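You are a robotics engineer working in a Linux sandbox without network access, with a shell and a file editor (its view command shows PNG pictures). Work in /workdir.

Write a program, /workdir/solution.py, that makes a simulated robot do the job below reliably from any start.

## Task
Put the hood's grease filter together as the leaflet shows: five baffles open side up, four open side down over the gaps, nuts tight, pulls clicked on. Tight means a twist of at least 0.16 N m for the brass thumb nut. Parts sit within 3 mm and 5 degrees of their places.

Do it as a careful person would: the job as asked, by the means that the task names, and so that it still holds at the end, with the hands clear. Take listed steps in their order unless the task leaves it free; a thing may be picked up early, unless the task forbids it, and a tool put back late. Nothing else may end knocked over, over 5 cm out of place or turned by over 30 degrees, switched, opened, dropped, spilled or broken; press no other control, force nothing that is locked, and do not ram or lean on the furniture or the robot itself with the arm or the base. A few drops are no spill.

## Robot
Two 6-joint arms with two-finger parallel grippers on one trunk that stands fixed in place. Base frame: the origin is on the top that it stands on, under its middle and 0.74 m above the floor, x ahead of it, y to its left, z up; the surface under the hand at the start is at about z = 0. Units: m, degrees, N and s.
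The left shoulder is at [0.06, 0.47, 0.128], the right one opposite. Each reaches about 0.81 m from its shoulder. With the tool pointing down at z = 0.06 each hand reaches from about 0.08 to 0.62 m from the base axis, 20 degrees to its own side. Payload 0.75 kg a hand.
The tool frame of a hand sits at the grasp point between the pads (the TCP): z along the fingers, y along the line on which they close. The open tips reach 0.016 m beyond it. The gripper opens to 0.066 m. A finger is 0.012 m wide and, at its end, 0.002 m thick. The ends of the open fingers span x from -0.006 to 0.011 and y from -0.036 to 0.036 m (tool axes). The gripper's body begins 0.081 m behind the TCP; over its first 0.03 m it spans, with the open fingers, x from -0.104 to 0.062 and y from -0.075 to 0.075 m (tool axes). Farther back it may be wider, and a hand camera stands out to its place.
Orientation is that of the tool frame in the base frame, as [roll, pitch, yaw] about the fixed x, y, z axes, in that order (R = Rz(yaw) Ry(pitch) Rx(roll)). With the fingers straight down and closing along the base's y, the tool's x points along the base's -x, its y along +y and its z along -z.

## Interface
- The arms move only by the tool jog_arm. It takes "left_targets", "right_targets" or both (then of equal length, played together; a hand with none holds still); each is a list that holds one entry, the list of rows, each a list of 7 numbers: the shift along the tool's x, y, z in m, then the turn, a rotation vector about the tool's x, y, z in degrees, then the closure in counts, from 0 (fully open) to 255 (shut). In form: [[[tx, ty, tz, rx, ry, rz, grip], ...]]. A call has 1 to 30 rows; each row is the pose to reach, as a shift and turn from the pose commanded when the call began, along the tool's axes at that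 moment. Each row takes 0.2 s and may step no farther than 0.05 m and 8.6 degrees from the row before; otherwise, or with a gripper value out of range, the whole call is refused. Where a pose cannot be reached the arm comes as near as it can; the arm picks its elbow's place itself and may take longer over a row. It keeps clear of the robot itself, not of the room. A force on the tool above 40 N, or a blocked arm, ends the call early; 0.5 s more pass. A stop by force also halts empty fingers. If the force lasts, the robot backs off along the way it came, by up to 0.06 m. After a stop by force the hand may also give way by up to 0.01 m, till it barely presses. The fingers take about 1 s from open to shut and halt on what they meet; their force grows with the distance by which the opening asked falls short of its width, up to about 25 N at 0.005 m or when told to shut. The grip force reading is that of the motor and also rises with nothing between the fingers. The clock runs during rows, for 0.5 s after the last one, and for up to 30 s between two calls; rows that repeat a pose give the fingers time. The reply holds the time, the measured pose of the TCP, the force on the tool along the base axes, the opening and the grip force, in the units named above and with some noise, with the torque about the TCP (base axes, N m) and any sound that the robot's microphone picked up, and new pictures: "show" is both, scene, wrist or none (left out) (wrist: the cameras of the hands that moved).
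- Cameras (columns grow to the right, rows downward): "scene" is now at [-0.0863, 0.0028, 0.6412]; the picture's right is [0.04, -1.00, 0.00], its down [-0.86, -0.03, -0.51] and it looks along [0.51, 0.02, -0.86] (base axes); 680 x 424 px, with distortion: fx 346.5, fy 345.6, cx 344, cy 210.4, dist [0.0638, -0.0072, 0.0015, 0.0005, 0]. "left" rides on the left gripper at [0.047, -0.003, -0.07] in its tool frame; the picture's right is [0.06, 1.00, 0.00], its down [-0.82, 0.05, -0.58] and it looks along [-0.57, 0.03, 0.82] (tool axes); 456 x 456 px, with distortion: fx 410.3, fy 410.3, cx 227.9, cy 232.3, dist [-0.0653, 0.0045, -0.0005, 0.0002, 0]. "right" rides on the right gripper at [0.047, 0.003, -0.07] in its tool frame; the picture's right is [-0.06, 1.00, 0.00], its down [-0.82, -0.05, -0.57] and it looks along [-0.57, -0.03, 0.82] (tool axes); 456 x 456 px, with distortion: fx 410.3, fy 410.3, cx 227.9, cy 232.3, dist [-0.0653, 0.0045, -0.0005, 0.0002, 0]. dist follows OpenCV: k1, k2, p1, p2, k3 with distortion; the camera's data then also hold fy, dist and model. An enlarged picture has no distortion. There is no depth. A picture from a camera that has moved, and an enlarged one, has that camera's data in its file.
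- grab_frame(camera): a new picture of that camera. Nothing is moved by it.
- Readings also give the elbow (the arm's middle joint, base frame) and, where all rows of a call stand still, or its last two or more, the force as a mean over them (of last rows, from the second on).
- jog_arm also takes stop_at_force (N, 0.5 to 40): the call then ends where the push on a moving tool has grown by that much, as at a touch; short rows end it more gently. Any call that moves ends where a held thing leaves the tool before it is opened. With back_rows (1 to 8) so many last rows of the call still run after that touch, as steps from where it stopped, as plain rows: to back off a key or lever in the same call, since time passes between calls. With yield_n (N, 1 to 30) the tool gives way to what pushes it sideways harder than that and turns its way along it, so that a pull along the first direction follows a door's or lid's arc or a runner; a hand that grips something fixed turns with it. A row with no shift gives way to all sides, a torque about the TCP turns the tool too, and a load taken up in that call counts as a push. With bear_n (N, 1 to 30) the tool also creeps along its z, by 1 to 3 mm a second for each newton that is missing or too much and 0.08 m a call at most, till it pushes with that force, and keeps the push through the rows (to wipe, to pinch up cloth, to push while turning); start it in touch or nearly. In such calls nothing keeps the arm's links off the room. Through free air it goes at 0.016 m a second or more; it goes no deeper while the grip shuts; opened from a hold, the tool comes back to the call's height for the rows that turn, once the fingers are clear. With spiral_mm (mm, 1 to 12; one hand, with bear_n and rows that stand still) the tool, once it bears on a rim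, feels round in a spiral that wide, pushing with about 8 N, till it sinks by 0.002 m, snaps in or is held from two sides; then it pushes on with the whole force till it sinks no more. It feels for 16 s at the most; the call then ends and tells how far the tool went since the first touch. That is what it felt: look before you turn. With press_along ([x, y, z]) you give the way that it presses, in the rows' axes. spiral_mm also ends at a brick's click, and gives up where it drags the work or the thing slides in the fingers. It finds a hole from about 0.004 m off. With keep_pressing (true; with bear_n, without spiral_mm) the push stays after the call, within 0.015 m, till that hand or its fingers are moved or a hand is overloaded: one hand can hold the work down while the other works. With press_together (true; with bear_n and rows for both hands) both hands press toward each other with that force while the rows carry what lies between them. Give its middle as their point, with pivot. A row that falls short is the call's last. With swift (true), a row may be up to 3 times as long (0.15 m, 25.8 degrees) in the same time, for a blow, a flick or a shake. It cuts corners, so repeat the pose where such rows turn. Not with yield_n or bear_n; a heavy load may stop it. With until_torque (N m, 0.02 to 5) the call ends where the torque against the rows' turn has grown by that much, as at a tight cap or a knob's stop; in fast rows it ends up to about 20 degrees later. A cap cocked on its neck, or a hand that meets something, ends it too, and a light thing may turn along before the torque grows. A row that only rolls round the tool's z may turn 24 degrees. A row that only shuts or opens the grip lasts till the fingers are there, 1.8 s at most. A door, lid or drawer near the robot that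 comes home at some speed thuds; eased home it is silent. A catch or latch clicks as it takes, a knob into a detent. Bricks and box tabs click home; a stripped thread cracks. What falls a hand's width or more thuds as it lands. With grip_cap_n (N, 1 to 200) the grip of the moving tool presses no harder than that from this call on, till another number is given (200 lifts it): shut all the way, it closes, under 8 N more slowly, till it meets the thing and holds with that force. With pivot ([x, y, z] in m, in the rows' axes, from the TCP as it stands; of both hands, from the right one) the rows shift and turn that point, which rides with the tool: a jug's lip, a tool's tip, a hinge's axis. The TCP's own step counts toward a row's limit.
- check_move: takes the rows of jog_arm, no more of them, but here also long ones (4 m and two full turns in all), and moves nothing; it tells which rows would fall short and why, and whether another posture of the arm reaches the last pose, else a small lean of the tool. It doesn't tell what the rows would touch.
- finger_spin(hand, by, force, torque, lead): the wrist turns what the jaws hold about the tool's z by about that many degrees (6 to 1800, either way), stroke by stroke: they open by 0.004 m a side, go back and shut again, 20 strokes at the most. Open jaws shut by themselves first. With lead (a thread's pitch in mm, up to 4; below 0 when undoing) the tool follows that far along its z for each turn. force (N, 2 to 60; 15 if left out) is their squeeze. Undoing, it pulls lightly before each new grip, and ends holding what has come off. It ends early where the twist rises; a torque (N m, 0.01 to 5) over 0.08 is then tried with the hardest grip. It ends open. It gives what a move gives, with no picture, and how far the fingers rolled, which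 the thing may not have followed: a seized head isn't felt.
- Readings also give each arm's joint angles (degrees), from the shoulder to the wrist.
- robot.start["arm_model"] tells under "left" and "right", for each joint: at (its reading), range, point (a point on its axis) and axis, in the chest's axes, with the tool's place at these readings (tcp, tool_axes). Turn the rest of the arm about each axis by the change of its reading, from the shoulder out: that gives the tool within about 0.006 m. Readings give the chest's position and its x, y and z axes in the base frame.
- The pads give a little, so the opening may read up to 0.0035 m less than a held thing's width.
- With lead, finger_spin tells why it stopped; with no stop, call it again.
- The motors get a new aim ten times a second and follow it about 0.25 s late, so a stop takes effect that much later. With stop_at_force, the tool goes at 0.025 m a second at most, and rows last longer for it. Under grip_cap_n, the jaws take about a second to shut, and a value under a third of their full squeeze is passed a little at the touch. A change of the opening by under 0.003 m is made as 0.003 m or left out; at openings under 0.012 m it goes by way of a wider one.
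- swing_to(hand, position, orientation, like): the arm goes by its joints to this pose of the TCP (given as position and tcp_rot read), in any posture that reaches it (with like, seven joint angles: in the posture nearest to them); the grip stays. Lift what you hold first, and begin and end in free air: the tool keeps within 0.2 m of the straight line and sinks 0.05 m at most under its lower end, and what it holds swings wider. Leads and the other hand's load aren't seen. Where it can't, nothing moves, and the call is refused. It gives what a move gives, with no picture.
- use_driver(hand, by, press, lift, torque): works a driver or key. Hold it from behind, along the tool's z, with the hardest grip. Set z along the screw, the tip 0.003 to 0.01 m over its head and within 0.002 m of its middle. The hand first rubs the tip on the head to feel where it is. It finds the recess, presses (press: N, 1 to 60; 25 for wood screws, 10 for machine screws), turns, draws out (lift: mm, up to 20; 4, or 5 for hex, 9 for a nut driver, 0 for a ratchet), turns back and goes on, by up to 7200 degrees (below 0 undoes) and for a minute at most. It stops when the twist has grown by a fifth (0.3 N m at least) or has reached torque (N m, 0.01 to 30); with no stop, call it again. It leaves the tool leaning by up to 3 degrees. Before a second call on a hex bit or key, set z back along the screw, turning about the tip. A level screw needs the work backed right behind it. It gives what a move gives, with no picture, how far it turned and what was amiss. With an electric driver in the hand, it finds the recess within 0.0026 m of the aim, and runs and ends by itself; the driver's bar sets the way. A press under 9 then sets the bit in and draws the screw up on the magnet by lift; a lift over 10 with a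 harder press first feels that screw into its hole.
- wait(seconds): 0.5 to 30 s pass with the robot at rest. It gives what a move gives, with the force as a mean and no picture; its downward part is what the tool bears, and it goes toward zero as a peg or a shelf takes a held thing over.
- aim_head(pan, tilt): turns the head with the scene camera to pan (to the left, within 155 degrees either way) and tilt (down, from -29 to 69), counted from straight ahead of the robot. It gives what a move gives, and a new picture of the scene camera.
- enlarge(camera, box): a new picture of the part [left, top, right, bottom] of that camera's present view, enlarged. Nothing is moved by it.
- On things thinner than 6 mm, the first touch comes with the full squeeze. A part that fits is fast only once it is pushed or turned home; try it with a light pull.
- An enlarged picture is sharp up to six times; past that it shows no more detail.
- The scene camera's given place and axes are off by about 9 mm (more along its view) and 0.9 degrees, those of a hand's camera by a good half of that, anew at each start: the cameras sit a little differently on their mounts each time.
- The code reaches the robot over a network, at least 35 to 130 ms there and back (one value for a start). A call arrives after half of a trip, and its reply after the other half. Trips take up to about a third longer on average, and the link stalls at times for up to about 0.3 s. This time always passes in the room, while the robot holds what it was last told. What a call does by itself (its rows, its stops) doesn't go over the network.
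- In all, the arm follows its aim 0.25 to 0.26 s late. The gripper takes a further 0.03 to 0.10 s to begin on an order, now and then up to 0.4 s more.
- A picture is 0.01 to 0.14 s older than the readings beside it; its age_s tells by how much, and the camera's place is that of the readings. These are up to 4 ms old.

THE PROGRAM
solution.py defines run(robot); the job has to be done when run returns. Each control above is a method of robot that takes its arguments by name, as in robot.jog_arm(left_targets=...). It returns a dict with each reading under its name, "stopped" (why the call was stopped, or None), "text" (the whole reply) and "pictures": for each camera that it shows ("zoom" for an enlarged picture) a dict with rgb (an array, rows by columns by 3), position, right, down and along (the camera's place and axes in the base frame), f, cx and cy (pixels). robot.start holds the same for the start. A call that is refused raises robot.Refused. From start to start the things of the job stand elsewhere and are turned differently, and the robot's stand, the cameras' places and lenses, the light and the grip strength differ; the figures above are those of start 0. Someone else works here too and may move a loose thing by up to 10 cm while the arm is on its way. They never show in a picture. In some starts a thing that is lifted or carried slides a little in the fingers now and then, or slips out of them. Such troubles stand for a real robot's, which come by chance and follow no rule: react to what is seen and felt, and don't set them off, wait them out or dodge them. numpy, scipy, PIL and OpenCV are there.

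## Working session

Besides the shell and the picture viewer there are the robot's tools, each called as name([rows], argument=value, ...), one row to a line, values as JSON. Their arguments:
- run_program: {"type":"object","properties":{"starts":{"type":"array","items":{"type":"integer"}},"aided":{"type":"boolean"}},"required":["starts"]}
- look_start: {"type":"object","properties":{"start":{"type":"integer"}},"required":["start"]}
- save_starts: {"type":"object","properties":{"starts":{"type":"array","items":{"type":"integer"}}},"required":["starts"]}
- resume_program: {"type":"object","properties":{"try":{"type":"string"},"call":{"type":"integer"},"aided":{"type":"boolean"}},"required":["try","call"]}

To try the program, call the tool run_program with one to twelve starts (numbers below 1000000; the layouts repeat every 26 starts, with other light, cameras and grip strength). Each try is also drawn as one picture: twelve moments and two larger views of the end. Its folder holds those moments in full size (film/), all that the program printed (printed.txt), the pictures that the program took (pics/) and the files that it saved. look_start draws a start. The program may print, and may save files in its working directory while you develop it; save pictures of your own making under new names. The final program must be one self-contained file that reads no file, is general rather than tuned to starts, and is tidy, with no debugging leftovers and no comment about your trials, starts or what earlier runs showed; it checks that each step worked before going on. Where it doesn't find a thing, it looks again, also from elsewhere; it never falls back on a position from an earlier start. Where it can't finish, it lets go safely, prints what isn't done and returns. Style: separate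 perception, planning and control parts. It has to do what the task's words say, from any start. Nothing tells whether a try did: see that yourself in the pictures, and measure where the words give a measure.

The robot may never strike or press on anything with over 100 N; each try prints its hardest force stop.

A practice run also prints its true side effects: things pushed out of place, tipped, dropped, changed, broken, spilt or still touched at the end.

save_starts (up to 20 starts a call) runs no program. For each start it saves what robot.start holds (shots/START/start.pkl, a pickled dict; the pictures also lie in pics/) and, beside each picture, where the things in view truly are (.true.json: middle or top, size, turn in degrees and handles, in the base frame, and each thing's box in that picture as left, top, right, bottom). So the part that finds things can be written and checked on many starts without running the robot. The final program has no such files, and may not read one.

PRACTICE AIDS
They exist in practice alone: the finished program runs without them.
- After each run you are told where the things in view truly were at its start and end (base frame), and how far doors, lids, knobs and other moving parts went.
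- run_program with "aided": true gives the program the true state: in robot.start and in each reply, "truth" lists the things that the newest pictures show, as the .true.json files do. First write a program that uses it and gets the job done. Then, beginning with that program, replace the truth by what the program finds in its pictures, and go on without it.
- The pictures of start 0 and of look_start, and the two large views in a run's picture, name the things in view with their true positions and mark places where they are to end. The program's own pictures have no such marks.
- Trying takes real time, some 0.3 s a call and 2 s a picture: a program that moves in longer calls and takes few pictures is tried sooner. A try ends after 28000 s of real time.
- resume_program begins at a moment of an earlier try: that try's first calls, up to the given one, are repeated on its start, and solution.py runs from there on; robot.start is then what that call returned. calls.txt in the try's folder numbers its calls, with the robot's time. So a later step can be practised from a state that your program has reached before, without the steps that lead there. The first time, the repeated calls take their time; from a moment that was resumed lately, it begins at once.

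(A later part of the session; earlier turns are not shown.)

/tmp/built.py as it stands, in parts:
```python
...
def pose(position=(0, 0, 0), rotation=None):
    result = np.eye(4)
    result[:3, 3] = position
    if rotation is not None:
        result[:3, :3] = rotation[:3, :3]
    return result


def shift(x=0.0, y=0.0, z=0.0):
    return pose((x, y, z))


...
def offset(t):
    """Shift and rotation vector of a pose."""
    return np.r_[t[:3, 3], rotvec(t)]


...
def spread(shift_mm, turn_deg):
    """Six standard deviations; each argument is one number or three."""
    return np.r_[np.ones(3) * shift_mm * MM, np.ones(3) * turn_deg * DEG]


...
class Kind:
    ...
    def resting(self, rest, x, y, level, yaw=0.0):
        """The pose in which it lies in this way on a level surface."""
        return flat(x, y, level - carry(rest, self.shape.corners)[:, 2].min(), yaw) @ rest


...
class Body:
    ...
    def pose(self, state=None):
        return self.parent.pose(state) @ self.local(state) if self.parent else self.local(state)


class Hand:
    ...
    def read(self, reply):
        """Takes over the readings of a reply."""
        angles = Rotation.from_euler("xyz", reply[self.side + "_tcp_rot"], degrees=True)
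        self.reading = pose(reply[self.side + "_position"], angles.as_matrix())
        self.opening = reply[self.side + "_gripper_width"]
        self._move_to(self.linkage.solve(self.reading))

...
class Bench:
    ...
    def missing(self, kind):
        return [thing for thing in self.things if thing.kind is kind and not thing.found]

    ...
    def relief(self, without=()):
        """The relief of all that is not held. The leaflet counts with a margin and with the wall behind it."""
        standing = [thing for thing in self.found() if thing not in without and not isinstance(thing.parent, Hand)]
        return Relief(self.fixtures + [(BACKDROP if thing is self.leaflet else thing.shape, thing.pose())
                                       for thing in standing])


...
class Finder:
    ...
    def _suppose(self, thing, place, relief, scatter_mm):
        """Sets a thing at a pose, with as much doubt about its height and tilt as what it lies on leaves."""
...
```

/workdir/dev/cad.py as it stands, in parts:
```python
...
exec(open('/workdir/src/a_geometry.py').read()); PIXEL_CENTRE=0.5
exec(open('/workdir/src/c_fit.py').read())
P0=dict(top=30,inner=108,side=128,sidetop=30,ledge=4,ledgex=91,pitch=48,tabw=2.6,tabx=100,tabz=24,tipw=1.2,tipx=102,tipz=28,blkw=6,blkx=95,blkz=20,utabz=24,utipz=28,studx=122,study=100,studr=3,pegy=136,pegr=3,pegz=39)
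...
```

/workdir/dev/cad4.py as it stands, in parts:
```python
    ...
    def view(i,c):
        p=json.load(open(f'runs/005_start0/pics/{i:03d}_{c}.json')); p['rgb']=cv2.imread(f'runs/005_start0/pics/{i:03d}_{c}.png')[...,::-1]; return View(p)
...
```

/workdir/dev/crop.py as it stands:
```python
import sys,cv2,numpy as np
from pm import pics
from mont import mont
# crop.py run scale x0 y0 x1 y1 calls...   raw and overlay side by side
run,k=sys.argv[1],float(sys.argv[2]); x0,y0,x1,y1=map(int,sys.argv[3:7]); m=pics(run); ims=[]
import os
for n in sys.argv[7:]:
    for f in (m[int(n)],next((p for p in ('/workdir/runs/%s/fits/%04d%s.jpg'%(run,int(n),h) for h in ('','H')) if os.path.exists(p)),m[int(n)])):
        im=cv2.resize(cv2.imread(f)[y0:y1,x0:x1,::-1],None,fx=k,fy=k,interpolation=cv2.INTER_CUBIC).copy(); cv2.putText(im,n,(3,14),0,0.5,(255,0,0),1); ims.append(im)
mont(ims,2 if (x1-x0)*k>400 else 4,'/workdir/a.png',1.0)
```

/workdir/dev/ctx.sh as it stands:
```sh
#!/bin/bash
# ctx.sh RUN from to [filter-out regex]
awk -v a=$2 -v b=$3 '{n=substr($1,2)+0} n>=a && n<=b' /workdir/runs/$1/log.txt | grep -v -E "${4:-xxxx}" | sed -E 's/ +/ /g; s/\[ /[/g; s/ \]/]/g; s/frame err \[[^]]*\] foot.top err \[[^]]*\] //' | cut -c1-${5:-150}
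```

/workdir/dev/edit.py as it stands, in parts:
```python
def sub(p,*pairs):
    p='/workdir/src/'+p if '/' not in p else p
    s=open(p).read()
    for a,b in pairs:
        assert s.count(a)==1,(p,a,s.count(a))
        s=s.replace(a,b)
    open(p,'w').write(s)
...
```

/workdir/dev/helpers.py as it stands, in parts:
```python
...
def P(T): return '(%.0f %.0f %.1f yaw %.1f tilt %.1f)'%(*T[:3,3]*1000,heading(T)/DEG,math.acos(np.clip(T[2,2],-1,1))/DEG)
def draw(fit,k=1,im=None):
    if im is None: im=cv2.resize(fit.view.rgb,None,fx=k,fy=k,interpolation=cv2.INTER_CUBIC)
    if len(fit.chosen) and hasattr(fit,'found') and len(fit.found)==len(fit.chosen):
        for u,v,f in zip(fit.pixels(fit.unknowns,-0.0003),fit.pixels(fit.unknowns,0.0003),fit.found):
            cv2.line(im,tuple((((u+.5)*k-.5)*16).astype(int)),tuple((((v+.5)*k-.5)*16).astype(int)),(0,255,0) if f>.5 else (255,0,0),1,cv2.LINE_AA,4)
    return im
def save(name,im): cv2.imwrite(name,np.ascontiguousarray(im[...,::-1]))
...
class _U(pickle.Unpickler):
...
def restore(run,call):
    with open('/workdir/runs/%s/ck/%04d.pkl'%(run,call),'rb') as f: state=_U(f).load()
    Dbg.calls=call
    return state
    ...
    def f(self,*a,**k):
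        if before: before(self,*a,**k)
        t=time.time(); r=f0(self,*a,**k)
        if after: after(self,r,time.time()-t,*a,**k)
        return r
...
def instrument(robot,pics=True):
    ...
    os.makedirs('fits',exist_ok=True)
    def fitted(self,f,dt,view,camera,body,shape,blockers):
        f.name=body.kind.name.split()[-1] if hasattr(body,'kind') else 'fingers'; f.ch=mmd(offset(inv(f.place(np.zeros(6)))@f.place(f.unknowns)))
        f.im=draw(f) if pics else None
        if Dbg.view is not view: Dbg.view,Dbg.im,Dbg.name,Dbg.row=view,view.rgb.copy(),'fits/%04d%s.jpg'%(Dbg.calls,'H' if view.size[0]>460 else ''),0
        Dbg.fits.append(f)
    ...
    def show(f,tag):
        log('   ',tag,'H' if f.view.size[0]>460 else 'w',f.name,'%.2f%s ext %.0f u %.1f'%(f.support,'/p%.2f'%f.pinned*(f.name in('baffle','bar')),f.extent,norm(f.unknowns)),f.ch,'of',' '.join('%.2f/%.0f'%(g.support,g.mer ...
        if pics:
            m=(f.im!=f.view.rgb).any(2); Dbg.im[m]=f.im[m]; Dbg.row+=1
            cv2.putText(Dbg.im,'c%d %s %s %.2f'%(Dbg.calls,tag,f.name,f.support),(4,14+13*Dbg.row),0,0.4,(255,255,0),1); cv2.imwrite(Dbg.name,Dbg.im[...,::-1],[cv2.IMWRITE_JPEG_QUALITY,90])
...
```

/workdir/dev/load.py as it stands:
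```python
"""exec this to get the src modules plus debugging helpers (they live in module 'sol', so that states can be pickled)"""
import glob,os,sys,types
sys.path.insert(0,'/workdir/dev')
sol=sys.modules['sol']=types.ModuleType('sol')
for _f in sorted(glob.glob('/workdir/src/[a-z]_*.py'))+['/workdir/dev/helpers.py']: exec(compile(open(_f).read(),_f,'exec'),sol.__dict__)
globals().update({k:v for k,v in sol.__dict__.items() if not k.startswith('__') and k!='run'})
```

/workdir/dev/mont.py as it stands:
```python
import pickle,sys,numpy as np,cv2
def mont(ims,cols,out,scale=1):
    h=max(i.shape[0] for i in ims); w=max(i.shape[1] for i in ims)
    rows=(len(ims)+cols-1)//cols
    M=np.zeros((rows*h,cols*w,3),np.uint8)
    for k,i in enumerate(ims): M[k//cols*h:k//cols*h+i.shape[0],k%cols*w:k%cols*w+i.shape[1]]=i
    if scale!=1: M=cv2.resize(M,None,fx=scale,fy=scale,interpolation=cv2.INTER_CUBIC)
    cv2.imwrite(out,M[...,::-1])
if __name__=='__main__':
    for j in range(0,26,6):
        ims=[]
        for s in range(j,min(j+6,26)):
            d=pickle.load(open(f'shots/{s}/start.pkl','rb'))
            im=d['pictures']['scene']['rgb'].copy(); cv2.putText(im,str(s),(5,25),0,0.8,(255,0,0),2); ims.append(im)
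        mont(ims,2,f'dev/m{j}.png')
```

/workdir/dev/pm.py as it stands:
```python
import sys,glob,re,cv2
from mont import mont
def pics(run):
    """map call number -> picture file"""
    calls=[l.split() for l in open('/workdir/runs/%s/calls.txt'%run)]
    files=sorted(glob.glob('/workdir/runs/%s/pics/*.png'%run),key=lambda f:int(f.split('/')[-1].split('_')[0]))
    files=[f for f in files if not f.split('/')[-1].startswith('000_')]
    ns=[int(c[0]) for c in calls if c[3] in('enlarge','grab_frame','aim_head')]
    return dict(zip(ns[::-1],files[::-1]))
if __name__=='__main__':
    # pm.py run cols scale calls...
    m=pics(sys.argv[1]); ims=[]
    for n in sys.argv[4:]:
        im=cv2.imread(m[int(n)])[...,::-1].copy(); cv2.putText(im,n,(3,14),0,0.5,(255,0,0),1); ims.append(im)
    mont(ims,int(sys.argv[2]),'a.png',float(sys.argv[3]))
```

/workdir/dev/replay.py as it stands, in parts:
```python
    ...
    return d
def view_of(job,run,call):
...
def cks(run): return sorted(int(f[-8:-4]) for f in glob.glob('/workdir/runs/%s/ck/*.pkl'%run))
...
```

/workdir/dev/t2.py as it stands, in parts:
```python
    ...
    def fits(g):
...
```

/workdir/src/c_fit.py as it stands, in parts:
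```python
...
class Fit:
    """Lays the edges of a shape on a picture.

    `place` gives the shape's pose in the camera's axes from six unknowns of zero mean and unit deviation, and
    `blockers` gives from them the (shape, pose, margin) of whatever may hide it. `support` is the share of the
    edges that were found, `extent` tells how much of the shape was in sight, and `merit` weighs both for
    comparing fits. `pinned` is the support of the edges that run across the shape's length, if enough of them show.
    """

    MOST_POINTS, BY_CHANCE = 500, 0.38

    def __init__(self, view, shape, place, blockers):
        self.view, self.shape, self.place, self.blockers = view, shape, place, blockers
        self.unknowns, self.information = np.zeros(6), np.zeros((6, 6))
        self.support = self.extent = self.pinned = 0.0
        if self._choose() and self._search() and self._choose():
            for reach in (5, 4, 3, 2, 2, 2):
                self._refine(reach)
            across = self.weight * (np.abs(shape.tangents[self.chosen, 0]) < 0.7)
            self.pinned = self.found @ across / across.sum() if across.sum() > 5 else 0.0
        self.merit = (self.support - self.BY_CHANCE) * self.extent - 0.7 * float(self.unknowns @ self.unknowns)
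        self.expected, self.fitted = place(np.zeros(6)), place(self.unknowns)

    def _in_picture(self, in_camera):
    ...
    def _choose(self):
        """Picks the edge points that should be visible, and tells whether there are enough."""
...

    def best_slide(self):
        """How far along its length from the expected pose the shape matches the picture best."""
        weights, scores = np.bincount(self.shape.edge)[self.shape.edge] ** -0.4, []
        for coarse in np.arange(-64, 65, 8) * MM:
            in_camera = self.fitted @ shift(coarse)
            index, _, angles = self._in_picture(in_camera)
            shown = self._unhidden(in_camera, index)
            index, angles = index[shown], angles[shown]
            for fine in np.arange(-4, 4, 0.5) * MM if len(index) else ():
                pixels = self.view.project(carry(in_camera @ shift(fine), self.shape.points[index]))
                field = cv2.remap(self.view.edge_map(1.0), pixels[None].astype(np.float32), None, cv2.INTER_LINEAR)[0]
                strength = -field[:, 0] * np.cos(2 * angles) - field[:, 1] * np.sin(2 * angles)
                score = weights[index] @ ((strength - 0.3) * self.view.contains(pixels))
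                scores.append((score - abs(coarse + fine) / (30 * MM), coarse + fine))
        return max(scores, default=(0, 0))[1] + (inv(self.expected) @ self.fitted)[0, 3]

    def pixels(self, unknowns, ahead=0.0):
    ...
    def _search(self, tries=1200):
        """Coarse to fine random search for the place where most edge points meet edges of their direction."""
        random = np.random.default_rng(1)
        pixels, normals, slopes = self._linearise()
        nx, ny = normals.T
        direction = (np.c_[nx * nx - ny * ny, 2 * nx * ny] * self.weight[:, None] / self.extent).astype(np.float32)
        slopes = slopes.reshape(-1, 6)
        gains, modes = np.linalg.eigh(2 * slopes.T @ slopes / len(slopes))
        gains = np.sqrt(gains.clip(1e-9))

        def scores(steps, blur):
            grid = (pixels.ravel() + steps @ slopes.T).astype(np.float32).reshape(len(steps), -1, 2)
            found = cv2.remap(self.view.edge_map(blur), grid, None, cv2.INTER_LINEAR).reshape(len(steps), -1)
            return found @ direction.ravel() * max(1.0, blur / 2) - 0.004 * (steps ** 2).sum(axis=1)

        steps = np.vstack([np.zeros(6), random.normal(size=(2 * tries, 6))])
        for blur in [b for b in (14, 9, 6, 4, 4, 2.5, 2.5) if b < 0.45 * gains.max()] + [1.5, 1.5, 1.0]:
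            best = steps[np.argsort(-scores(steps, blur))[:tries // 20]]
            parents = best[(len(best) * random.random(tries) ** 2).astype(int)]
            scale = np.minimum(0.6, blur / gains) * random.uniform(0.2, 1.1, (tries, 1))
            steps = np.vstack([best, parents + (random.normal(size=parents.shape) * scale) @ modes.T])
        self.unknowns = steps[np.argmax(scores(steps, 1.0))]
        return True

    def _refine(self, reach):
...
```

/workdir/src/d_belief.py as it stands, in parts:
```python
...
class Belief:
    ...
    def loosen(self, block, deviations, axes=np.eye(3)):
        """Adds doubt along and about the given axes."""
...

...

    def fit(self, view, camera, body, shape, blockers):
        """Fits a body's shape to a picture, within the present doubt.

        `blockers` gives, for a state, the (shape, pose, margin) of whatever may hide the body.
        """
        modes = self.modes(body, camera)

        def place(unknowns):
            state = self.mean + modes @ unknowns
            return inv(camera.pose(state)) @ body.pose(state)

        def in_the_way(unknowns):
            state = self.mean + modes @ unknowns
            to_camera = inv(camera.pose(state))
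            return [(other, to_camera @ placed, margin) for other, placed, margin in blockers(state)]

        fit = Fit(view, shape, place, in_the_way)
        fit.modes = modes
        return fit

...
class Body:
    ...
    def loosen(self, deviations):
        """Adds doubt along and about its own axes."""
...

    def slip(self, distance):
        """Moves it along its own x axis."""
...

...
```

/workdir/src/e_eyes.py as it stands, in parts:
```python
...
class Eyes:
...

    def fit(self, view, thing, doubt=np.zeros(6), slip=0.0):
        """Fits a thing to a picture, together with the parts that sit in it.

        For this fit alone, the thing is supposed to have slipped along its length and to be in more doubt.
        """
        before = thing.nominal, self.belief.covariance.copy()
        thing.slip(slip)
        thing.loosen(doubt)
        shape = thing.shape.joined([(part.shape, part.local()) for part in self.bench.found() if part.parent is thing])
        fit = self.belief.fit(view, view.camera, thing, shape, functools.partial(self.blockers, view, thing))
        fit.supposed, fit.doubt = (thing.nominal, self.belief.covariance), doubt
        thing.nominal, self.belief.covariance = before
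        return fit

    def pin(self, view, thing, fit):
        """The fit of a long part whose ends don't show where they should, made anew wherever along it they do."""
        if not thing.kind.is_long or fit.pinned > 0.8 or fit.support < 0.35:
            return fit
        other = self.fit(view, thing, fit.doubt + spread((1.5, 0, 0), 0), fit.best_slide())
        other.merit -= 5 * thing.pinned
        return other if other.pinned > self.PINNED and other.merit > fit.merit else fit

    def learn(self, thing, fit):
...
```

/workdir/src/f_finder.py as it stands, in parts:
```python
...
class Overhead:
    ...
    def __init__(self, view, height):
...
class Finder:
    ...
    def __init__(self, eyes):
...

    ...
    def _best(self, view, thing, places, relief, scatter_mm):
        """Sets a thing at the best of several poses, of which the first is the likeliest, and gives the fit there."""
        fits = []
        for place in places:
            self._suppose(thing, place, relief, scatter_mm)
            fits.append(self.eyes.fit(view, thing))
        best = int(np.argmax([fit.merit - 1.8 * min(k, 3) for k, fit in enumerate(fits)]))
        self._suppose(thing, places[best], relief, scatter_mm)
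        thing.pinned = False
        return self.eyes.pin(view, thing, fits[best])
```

```bash
cd /workdir; dev/ctx.sh 033_start60 36 72 'dq' 130 | grep -E "baffle" | grep -v thing | head -50; cd dev; python3 crop.py 033_start60 0.8 0 0 680 424 131 133
```

```text
[49 97s] try baffle (332 -235 16.0 yaw 0.0 tilt 0.0)
[49 97s] ok H baffle 0.91/p0.88 ext 95 u 0.7 [0.7 1.1 -0.1 -0. 0.1 -0.3] of 0.49/14 0.91/50 (#1)
[50 97s] try baffle (330 -121 16.0 yaw 0.0 tilt 0.0)
[50 97s] ok H baffle 0.73/p0.88 ext 105 u 0.7 [1. 2.2 -0.1 0. 0. -0.3] of 0.51/16 0.73/36 (#1)
[51 97s] try baffle (332 -290 16.0 yaw 0.0 tilt 0.0)
[51 97s] ok H baffle 0.88/p0.88 ext 92 u 0.6 [0.8 1.3 -0.1 -0. 0. -0.3] of 0.51/16 0.88/45 (#1)
[53 100s] try baffle (477 435 28.0 yaw 90.0 tilt 0.0)
[53 100s] NO H baffle 0.67/p0.39 ext 111 u 3.4 [0.8 -1.8 1.3 -8.1 4. -2.6] of 0.67/25 0.61/16 0.65/22 (#0)
[54 100s] try baffle (315 339 16.0 yaw 0.0 tilt 0.0)
[54 100s] ok H baffle 0.89/p0.92 ext 92 u 1.4 [10.1 -2.1 -0.4 -0. 0.1 -0.4] of 0.51/16 0.89/46 (#1)
[55 100s] try baffle (314 456 16.0 yaw 0.0 tilt 0.0)
[55 100s] NO H baffle 0.64/p0.64 ext 125 u 0.3 [0.5 1.1 0. 0. -0. 0.3] of 0.65/33 0.69/29 0.64/33 (#2)
[56 100s] try baffle (314 397 16.0 yaw 0.0 tilt 0.0)
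[56 100s] ok H baffle 0.85/p0.89 ext 126 u 1.2 [10.5 1.5 -0. 0. 0. 0.3] of 0.85/58 0.65/24 (#0)
[57 100s] try baffle (315 281 16.0 yaw 0.0 tilt 0.0)
[57 100s] ok H baffle 0.74/p0.91 ext 126 u 1.1 [9.2 1.7 0.1 0. 0. 0.3] of 0.74/45 0.63/22 (#0)
[58 100s] try baffle (312 515 16.0 yaw 0.0 tilt 0.0)
[58 100s] NO H baffle 0.63/p0.60 ext 125 u 0.4 [0.5 -1.2 -0. 0. -0. 0.4] of 0.63/31 0.65/25 0.63/31 (#2)
[59 100s] try baffle (353 515 16.0 yaw 0.0 tilt 0.0)
[59 100s] ok H baffle 0.94/p0.92 ext 89 u 3.3 [-29.6 0.9 0.2 -0. 0. -0.4] of 0.61/22 0.94/42 (#1)
[60 100s] try baffle (314 306 16.0 yaw 0.0 tilt 0.0)
[60 100s] NO H baffle 0.73/p0.63 ext 120 u 0.8 [5.7 2.2 0.1 -0. -0. 0.2] of 0.73/41 0.58/15 0.68/34 (#0)
[62 106s] try baffle (129 -186 7.0 yaw 68.0 tilt 0.0)
[62 106s] ok H baffle 0.81/p0.79 ext 112 u 0.6 [-0. -2. 0.1 0. -0. 0.7] of 0.81/48 0.65/21 0.81/48 (#2)
[63 106s] try baffle (486 10 35.0 yaw 90.0 tilt 0.0)
[63 106s] NO H baffle 0.71/p0.64 ext 102 u 1.0 [-1.1 -1.5 -0.8 2.3 0.9 -0.9] of 0.71/33 0.69/-4 0.62/6 (#0)
[65 109s] try baffle (478 382 29.0 yaw 90.0 tilt 0.0)
[65 109s] ok H baffle 0.74/p0.64 ext 123 u 4.1 [-27.6 0.1 1. -7.8 1.4 -0.9] of 0.74/32 0.69/13 0.70/34 (#0)
```

View /workdir/a.png

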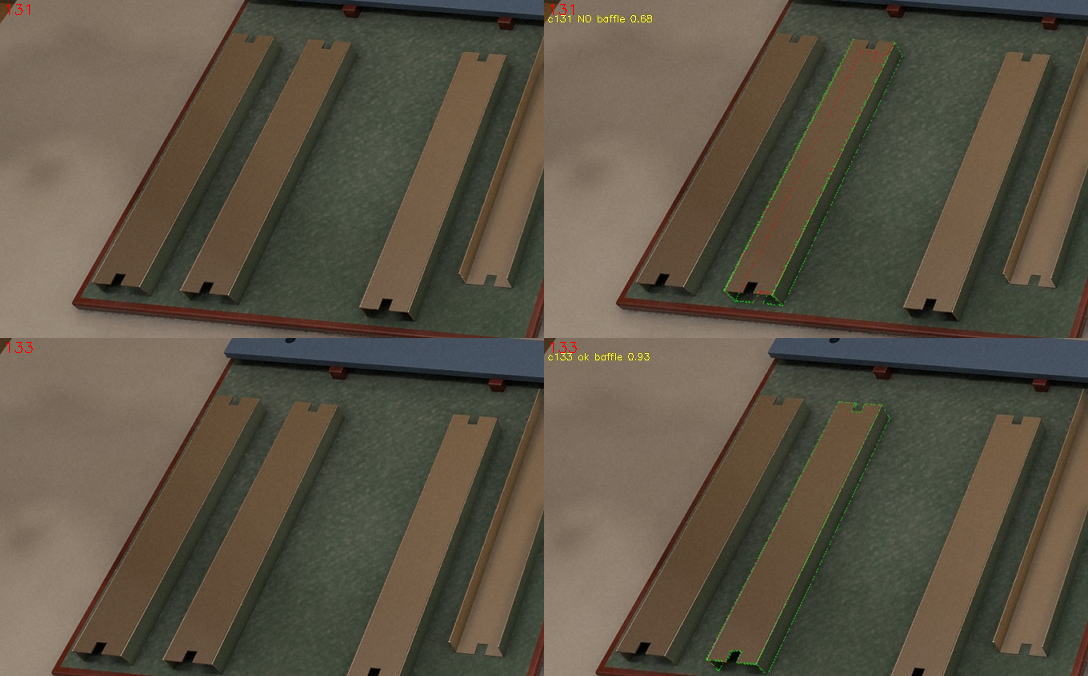

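```bash
cd /workdir/dev; cat > /tmp/t21.py <<'EOF'
exec(open('/workdir/dev/load.py').read()); exec(open('/workdir/dev/replay.py').read())
run='033_start60'; c=[k for k in cks(run) if k<=131][-1]; print(c)
job=restore(run,c); v=view_of(job,run,131); e=job.eyes; f=job.finder
thing=job.bench.missing(BAFFLES)[0]; relief=job.bench.relief()
ims=[]
for x in (314,322,329,340,351):
  for rest in BAFFLES.rests[1:]:
    place=BAFFLES.resting(rest,x*MM,0.455,0.009,0)
    f._suppose(thing,place,relief,5); t=time.time(); fit=e.fit(v,thing); 
    print(x,'%.2f p%.2f m%.0f'%(fit.support,fit.pinned,fit.merit),P(v.camera.pose()@fit.fitted),'%.2fs'%(time.time()-t),end=' ')
    g=e.pin(v,thing,fit); print('| pin %.2f p%.2f m%.0f'%(g.support,g.pinned,g.merit),P(v.camera.pose()@g.fitted))
    ims.append(draw(fit)[20:400,180:480])
save('/workdir/a.png',np.hstack(ims[:4]))
EOF
python3 /tmp/t21.py
```

```text
123
314 0.70 p0.58 m29 (315 459 16.1 yaw 0.2 tilt 180.0) 0.10s | pin 0.70 p0.58 m29 (315 459 16.1 yaw 0.2 tilt 180.0)
322 0.70 p0.58 m29 (315 459 16.1 yaw 0.2 tilt 180.0) 0.06s | pin 0.70 p0.58 m29 (315 459 16.1 yaw 0.2 tilt 180.0)
329 0.94 p0.94 m53 (326 459 16.2 yaw 0.2 tilt 180.0) 0.06s | pin 0.94 p0.94 m53 (326 459 16.2 yaw 0.2 tilt 180.0)
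340 0.94 p0.93 m51 (326 459 16.2 yaw 0.2 tilt 180.0) 0.06s | pin 0.94 p0.93 m51 (326 459 16.2 yaw 0.2 tilt 180.0)
351 0.94 p0.94 m47 (326 459 16.2 yaw 0.2 tilt 180.0) 0.06s | pin 0.94 p0.94 m47 (326 459 16.2 yaw 0.2 tilt 180.0)
```

```bash
cd /workdir/dev; cat > /tmp/e1.py <<'EOF'
from edit import *
sub('c_fit.py',
('''    def best_slide(self):
        """How far along its length from the expected pose the shape matches the picture best."""
''','''    def best_slides(self):
        """How far along its length from the expected pose the shape matches the picture, the best matches first."""
'''),
('''        return max(scores, default=(0, 0))[1] + (inv(self.expected) @ self.fitted)[0, 3]
''','''        slides = []
        for _, slide in sorted(scores, reverse=True):
            if all(abs(slide - better) > 4 * MM for better in slides):
                slides.append(slide)
        return np.array(slides) + (inv(self.expected) @ self.fitted)[0, 3]
'''))
sub('e_eyes.py',
('''    def pin(self, view, thing, fit):
        """The fit of a long part whose ends don't show where they should, made anew wherever along it they do."""
        if not thing.kind.is_long or fit.pinned > 0.8 or fit.support < 0.35:
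            return fit
        other = self.fit(view, thing, fit.doubt + spread((1.5, 0, 0), 0), fit.best_slide())
        other.merit -= 5 * thing.pinned
        return other if other.pinned > self.PINNED and other.merit > fit.merit else fit
''','''    def pin(self, view, thing, fit, tries=1):
        """The fit of a long part whose ends don't show where they should, made anew wherever along it they do."""
        if not thing.kind.is_long or thing.parent is self.bench.frame or fit.pinned > 0.8 or fit.support < 0.35:
            return fit
        best = fit
        for slide in fit.best_slides()[:tries]:
            other = self.fit(view, thing, fit.doubt + spread((1.5, 0, 0), 0), slide)
            other.merit -= 5 * thing.pinned
            if other.pinned > self.PINNED and other.merit > best.merit:
                best = other
        return best
'''))
sub('f_finder.py',
('''        fits = []
        for place in places:
            self._suppose(thing, place, relief, scatter_mm)
            fits.append(self.eyes.fit(view, thing))
        best = int(np.argmax([fit.merit - 1.8 * min(k, 3) for k, fit in enumerate(fits)]))
        self._suppose(thing, places[best], relief, scatter_mm)
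        thing.pinned = False
        return self.eyes.pin(view, thing, fits[best])
''','''        fits, thing.pinned = [], False
        for place in places:
            self._suppose(thing, place, relief, scatter_mm)
            fits.append(self.eyes.pin(view, thing, self.eyes.fit(view, thing), tries=3))
        best = int(np.argmax([fit.merit - 1.8 * min(k, 3) for k, fit in enumerate(fits)]))
        self._suppose(thing, places[best], relief, scatter_mm)
        return fits[best]
'''))
EOF
PYTHONPATH=. python3 /tmp/e1.py; sed -i 's/g=e.pin(v,thing,fit);/print(fit.best_slides()[:5]*1000,end=" "); g=e.pin(v,thing,fit,3);/' /tmp/t21.py; python3 /tmp/t21.py
```

```text
123
314 0.70 p0.58 m29 (315 459 16.1 yaw 0.2 tilt 180.0) 0.10s [12.29  1.29 -3.21 -7.71  6.79] | pin 0.70 p0.58 m29 (315 459 16.1 yaw 0.2 tilt 180.0)
322 0.70 p0.58 m29 (315 459 16.1 yaw 0.2 tilt 180.0) 0.07s [  4.27  -6.73 -11.23 -15.73  -1.23] | pin 0.70 p0.58 m29 (315 459 16.1 yaw 0.2 tilt 180.0)
329 0.94 p0.94 m53 (326 459 16.2 yaw 0.2 tilt 180.0) 0.07s [ -2.56 -14.06 -18.56 -23.06  -8.56] | pin 0.94 p0.94 m53 (326 459 16.2 yaw 0.2 tilt 180.0)
340 0.94 p0.93 m51 (326 459 16.2 yaw 0.2 tilt 180.0) 0.06s [-13.55 -25.05 -29.55 -34.05 -19.05] | pin 0.94 p0.93 m51 (326 459 16.2 yaw 0.2 tilt 180.0)
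351 0.94 p0.94 m47 (326 459 16.2 yaw 0.2 tilt 180.0) 0.06s [-24.53 -36.03 -40.53 -45.03 -30.53] | pin 0.94 p0.94 m47 (326 459 16.2 yaw 0.2 tilt 180.0)
```

```bash
cd /workdir/dev; cat > /tmp/e2.py <<'EOF'
from edit import *
sub('c_fit.py',
('''    def best_slides(self):
        """How far along its length from the expected pose the shape matches the picture, the best matches first."""
''','''    def best_slide(self):
        """The fitted pose, slid along the shape's length to where it matches the picture best."""
'''),
('''        slides = []
        for _, slide in sorted(scores, reverse=True):
            if all(abs(slide - better) > 4 * MM for better in slides):
                slides.append(slide)
        return np.array(slides) + (inv(self.expected) @ self.fitted)[0, 3]
''','''        return self.fitted @ shift(max(scores, default=(0, 0))[1])
'''),
('''    comparing fits. `pinned` is the support of the edges that run across the shape's length, if enough of them show.
''','''    comparing fits. `pinned` is the support of the edges that run across the shape's length, if enough of them show.
    Given a pose to `start` from, it only refines that.
'''),
('''    def __init__(self, view, shape, place, blockers):
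        self.view, self.shape, self.place, self.blockers = view, shape, place, blockers
        self.unknowns, self.information = np.zeros(6), np.zeros((6, 6))
        self.support = self.extent = self.pinned = 0.0
        if self._choose() and self._search() and self._choose():
''','''    def __init__(self, view, shape, place, blockers, start=None):
        self.view, self.shape, self.place, self.blockers = view, shape, place, blockers
        self.unknowns, self.information = np.zeros(6), np.zeros((6, 6))
        self.support = self.extent = self.pinned = 0.0
        if start is not None:
            back = inv(place(self.unknowns))
            slopes = np.array([offset(back @ place(step)) for step in np.eye(6)])
            self.unknowns = np.linalg.lstsq(slopes.T, offset(back @ start), rcond=None)[0]
        elif self._choose():
            self._search()
        if self._choose():
'''),
('''        self.expected, self.fitted = place(np.zeros(6)), place(self.unknowns)
''','''        self.fitted = place(self.unknowns)
'''),
('''        self.unknowns = steps[np.argmax(scores(steps, 1.0))]
        return True
''','''        self.unknowns = steps[np.argmax(scores(steps, 1.0))]
'''))
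sub('d_belief.py',
('def fit(self, view, camera, body, shape, blockers):','def fit(self, view, camera, body, shape, blockers, start=None):'),
('Fit(view, shape, place, in_the_way)','Fit(view, shape, place, in_the_way, start)'))
sub('e_eyes.py',
('''    def fit(self, view, thing, doubt=np.zeros(6), slip=0.0):
        """Fits a thing to a picture, together with the parts that sit in it.

        For this fit alone, the thing is supposed to have slipped along its length and to be in more doubt.
        """
        before = thing.nominal, self.belief.covariance.copy()
        thing.slip(slip)
        thing.loosen(doubt)
''','''    def fit(self, view, thing, doubt=np.zeros(6), start=None):
        """Fits a thing to a picture, together with the parts that sit in it.

        For this fit alone, the thing is supposed to be in more doubt, and to have slipped along its length as far
        as a `start` pose in the camera's axes.
        """
        before = thing.nominal, self.belief.covariance.copy()
        if start is not None:
            thing.slip((inv(thing.pose()) @ view.camera.pose() @ start)[0, 3])
        thing.loosen(doubt)
'''),
('functools.partial(self.blockers, view, thing))','functools.partial(self.blockers, view, thing), start)'),
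('def pin(self, view, thing, fit, tries=1):','def pin(self, view, thing, fit):'),
('''        best = fit
        for slide in fit.best_slides()[:tries]:
            other = self.fit(view, thing, fit.doubt + spread((1.5, 0, 0), 0), slide)
            other.merit -= 5 * thing.pinned
            if other.pinned > self.PINNED and other.merit > best.merit:
                best = other
        return best
''','''        other = self.fit(view, thing, fit.doubt + spread((1.5, 0, 0), 0), fit.best_slide())
        other.merit -= 5 * thing.pinned
        return other if other.pinned > self.PINNED and other.merit > fit.merit else fit
'''))
sub('f_finder.py',(', tries=3))','))'))
EOF
PYTHONPATH=. python3 /tmp/e2.py; sed -i 's/def fitted(self,f,dt,view,camera,body,shape,blockers):/def fitted(self,f,dt,view,camera,body,shape,blockers,start=None):/' helpers.py; grep -n "expected" ../src/*.py | cut -c1-120; sed -i 's/print(fit.best_slides()\[:5\]\*1000,end=" "); g=e.pin(v,thing,fit,3);/g=e.pin(v,thing,fit);/' /tmp/t21.py; python3 /tmp/t21.py; cat t11.py
```

```text
../src/h_arm.py:24:    """Moves one arm. Its joints are soft and rub, so each command allows for the sag and friction ex
123
314 0.70 p0.58 m29 (315 459 16.1 yaw 0.2 tilt 180.0) 0.10s | pin 0.94 p0.95 m53 (326 459 16.2 yaw 0.2 tilt 180.0)
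322 0.70 p0.58 m29 (315 459 16.1 yaw 0.2 tilt 180.0) 0.06s | pin 0.94 p0.95 m53 (326 459 16.2 yaw 0.2 tilt 180.0)
329 0.94 p0.94 m53 (326 459 16.2 yaw 0.2 tilt 180.0) 0.07s | pin 0.94 p0.94 m53 (326 459 16.2 yaw 0.2 tilt 180.0)
340 0.94 p0.93 m51 (326 459 16.2 yaw 0.2 tilt 180.0) 0.07s | pin 0.94 p0.93 m51 (326 459 16.2 yaw 0.2 tilt 180.0)
351 0.94 p0.94 m47 (326 459 16.2 yaw 0.2 tilt 180.0) 0.07s | pin 0.94 p0.94 m47 (326 459 16.2 yaw 0.2 tilt 180.0)
exec(open('/workdir/dev/load.py').read()); exec(open('/workdir/dev/replay.py').read())
import sys,time
off=float(sys.argv[1])*MM; out=[]; t0=time.process_time(); n=0
for run in ['025_start%s'%s for s in sys.argv[2:]]:
    L=loglines(run); C=cks(run); P_=_pics(run)
    for c,nxt in zip(C,C[1:]+[10**6]):
        here=[t for n_,t in L if n_==c]
        if not any(t.startswith('MOVE seat') for t in here): continue
        job=restore(run,c); side=next(s for s in SIDES if job.bench.held(s)); th=job.bench.held(side)
        if not th.kind.is_long: continue
        end=min([n_ for n_,t in L if c<n_<=nxt and t.startswith('open')]+[nxt])
        tr={n_:nums(t) for n_,t in L if c<n_<end and t.startswith('TRUTH')}
        th.slip(off); th.pinned=True; row=[]; hand=job.bench.hands[side]; hand.opening=th.kind.width
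        for k in sorted(k for k in P_ if c<k<end and 'scene' not in P_[k])[:7]:
            v=view_of(job,run,k); job.skills.see_frame(v); before=th.nominal
            ok=job.eyes.see(v,th,0.5,Skills.SLIDE_IN_HAND); n+=1
            tag=('w' if v.side else 'H')+('' if ok else '!')+('*' if norm(th.nominal-before)>0 else '')
            if k in tr:
                err=((th.pose()[:3,3]-job.bench.frame.pose()[:3,3])*1000-tr[k][8:11])@th.pose()[:3,0]
                tag+='%.0f'%err; last=err
            row.append(tag)
        out.append(last); print(run[9:],c,th.kind.name[:6],'up' if th.pose()[2,2]>0 else 'dn',' '.join(row))
print('final |err|',np.percentile(np.abs(out),[50,90,100]).round(1),'cpu per look %.2f'%((time.process_time()-t0)/n))
```

```bash
cd /workdir; ls; wc -l src/*.py; ls dev; ls runs | tail -15
```

```text
a.png
dev
pics
runs
shots
solution.py
src
src_025
start0
   219 src/a_geometry.py
   219 src/b_models.py
   205 src/c_fit.py
   178 src/d_belief.py
   194 src/e_eyes.py
   236 src/f_finder.py
   304 src/g_planner.py
   140 src/h_arm.py
   401 src/i_skills.py
   187 src/j_job.py
  2283 total
__pycache__
a.png
armfit.py
armfit2.py
b.png
build.py
cad.py
cad2.py
cad3.py
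cad4.py
crop.py
ctx.sh
devform.py
edit.py
exp9.py
fing.py
fing2.py
fing3.py
fing4.py
fr.py
helpers.py
lib0.py
load.py
m0.png
m12.png
m18.png
m24.png
m6.png
meas0.py
mm.py
mont.py
mounts.pkl
p.json
pm.py
poses.pkl
reg.py
replay.py
settles.txt
stats.py
summ.py
t1.py
t10.py
t11.py
t12.py
t13.py
t2.py
t3.py
t4.py
t5.py
t6.py
t7.py
t8.py
t9.py
x.py
028_start28
029_start35
030_start28
031_start28
032_start28
033_start54
033_start60
033_start61
033_start63
033_start64
033_start65
033_start66
033_start69
033_start71
033_start77
```

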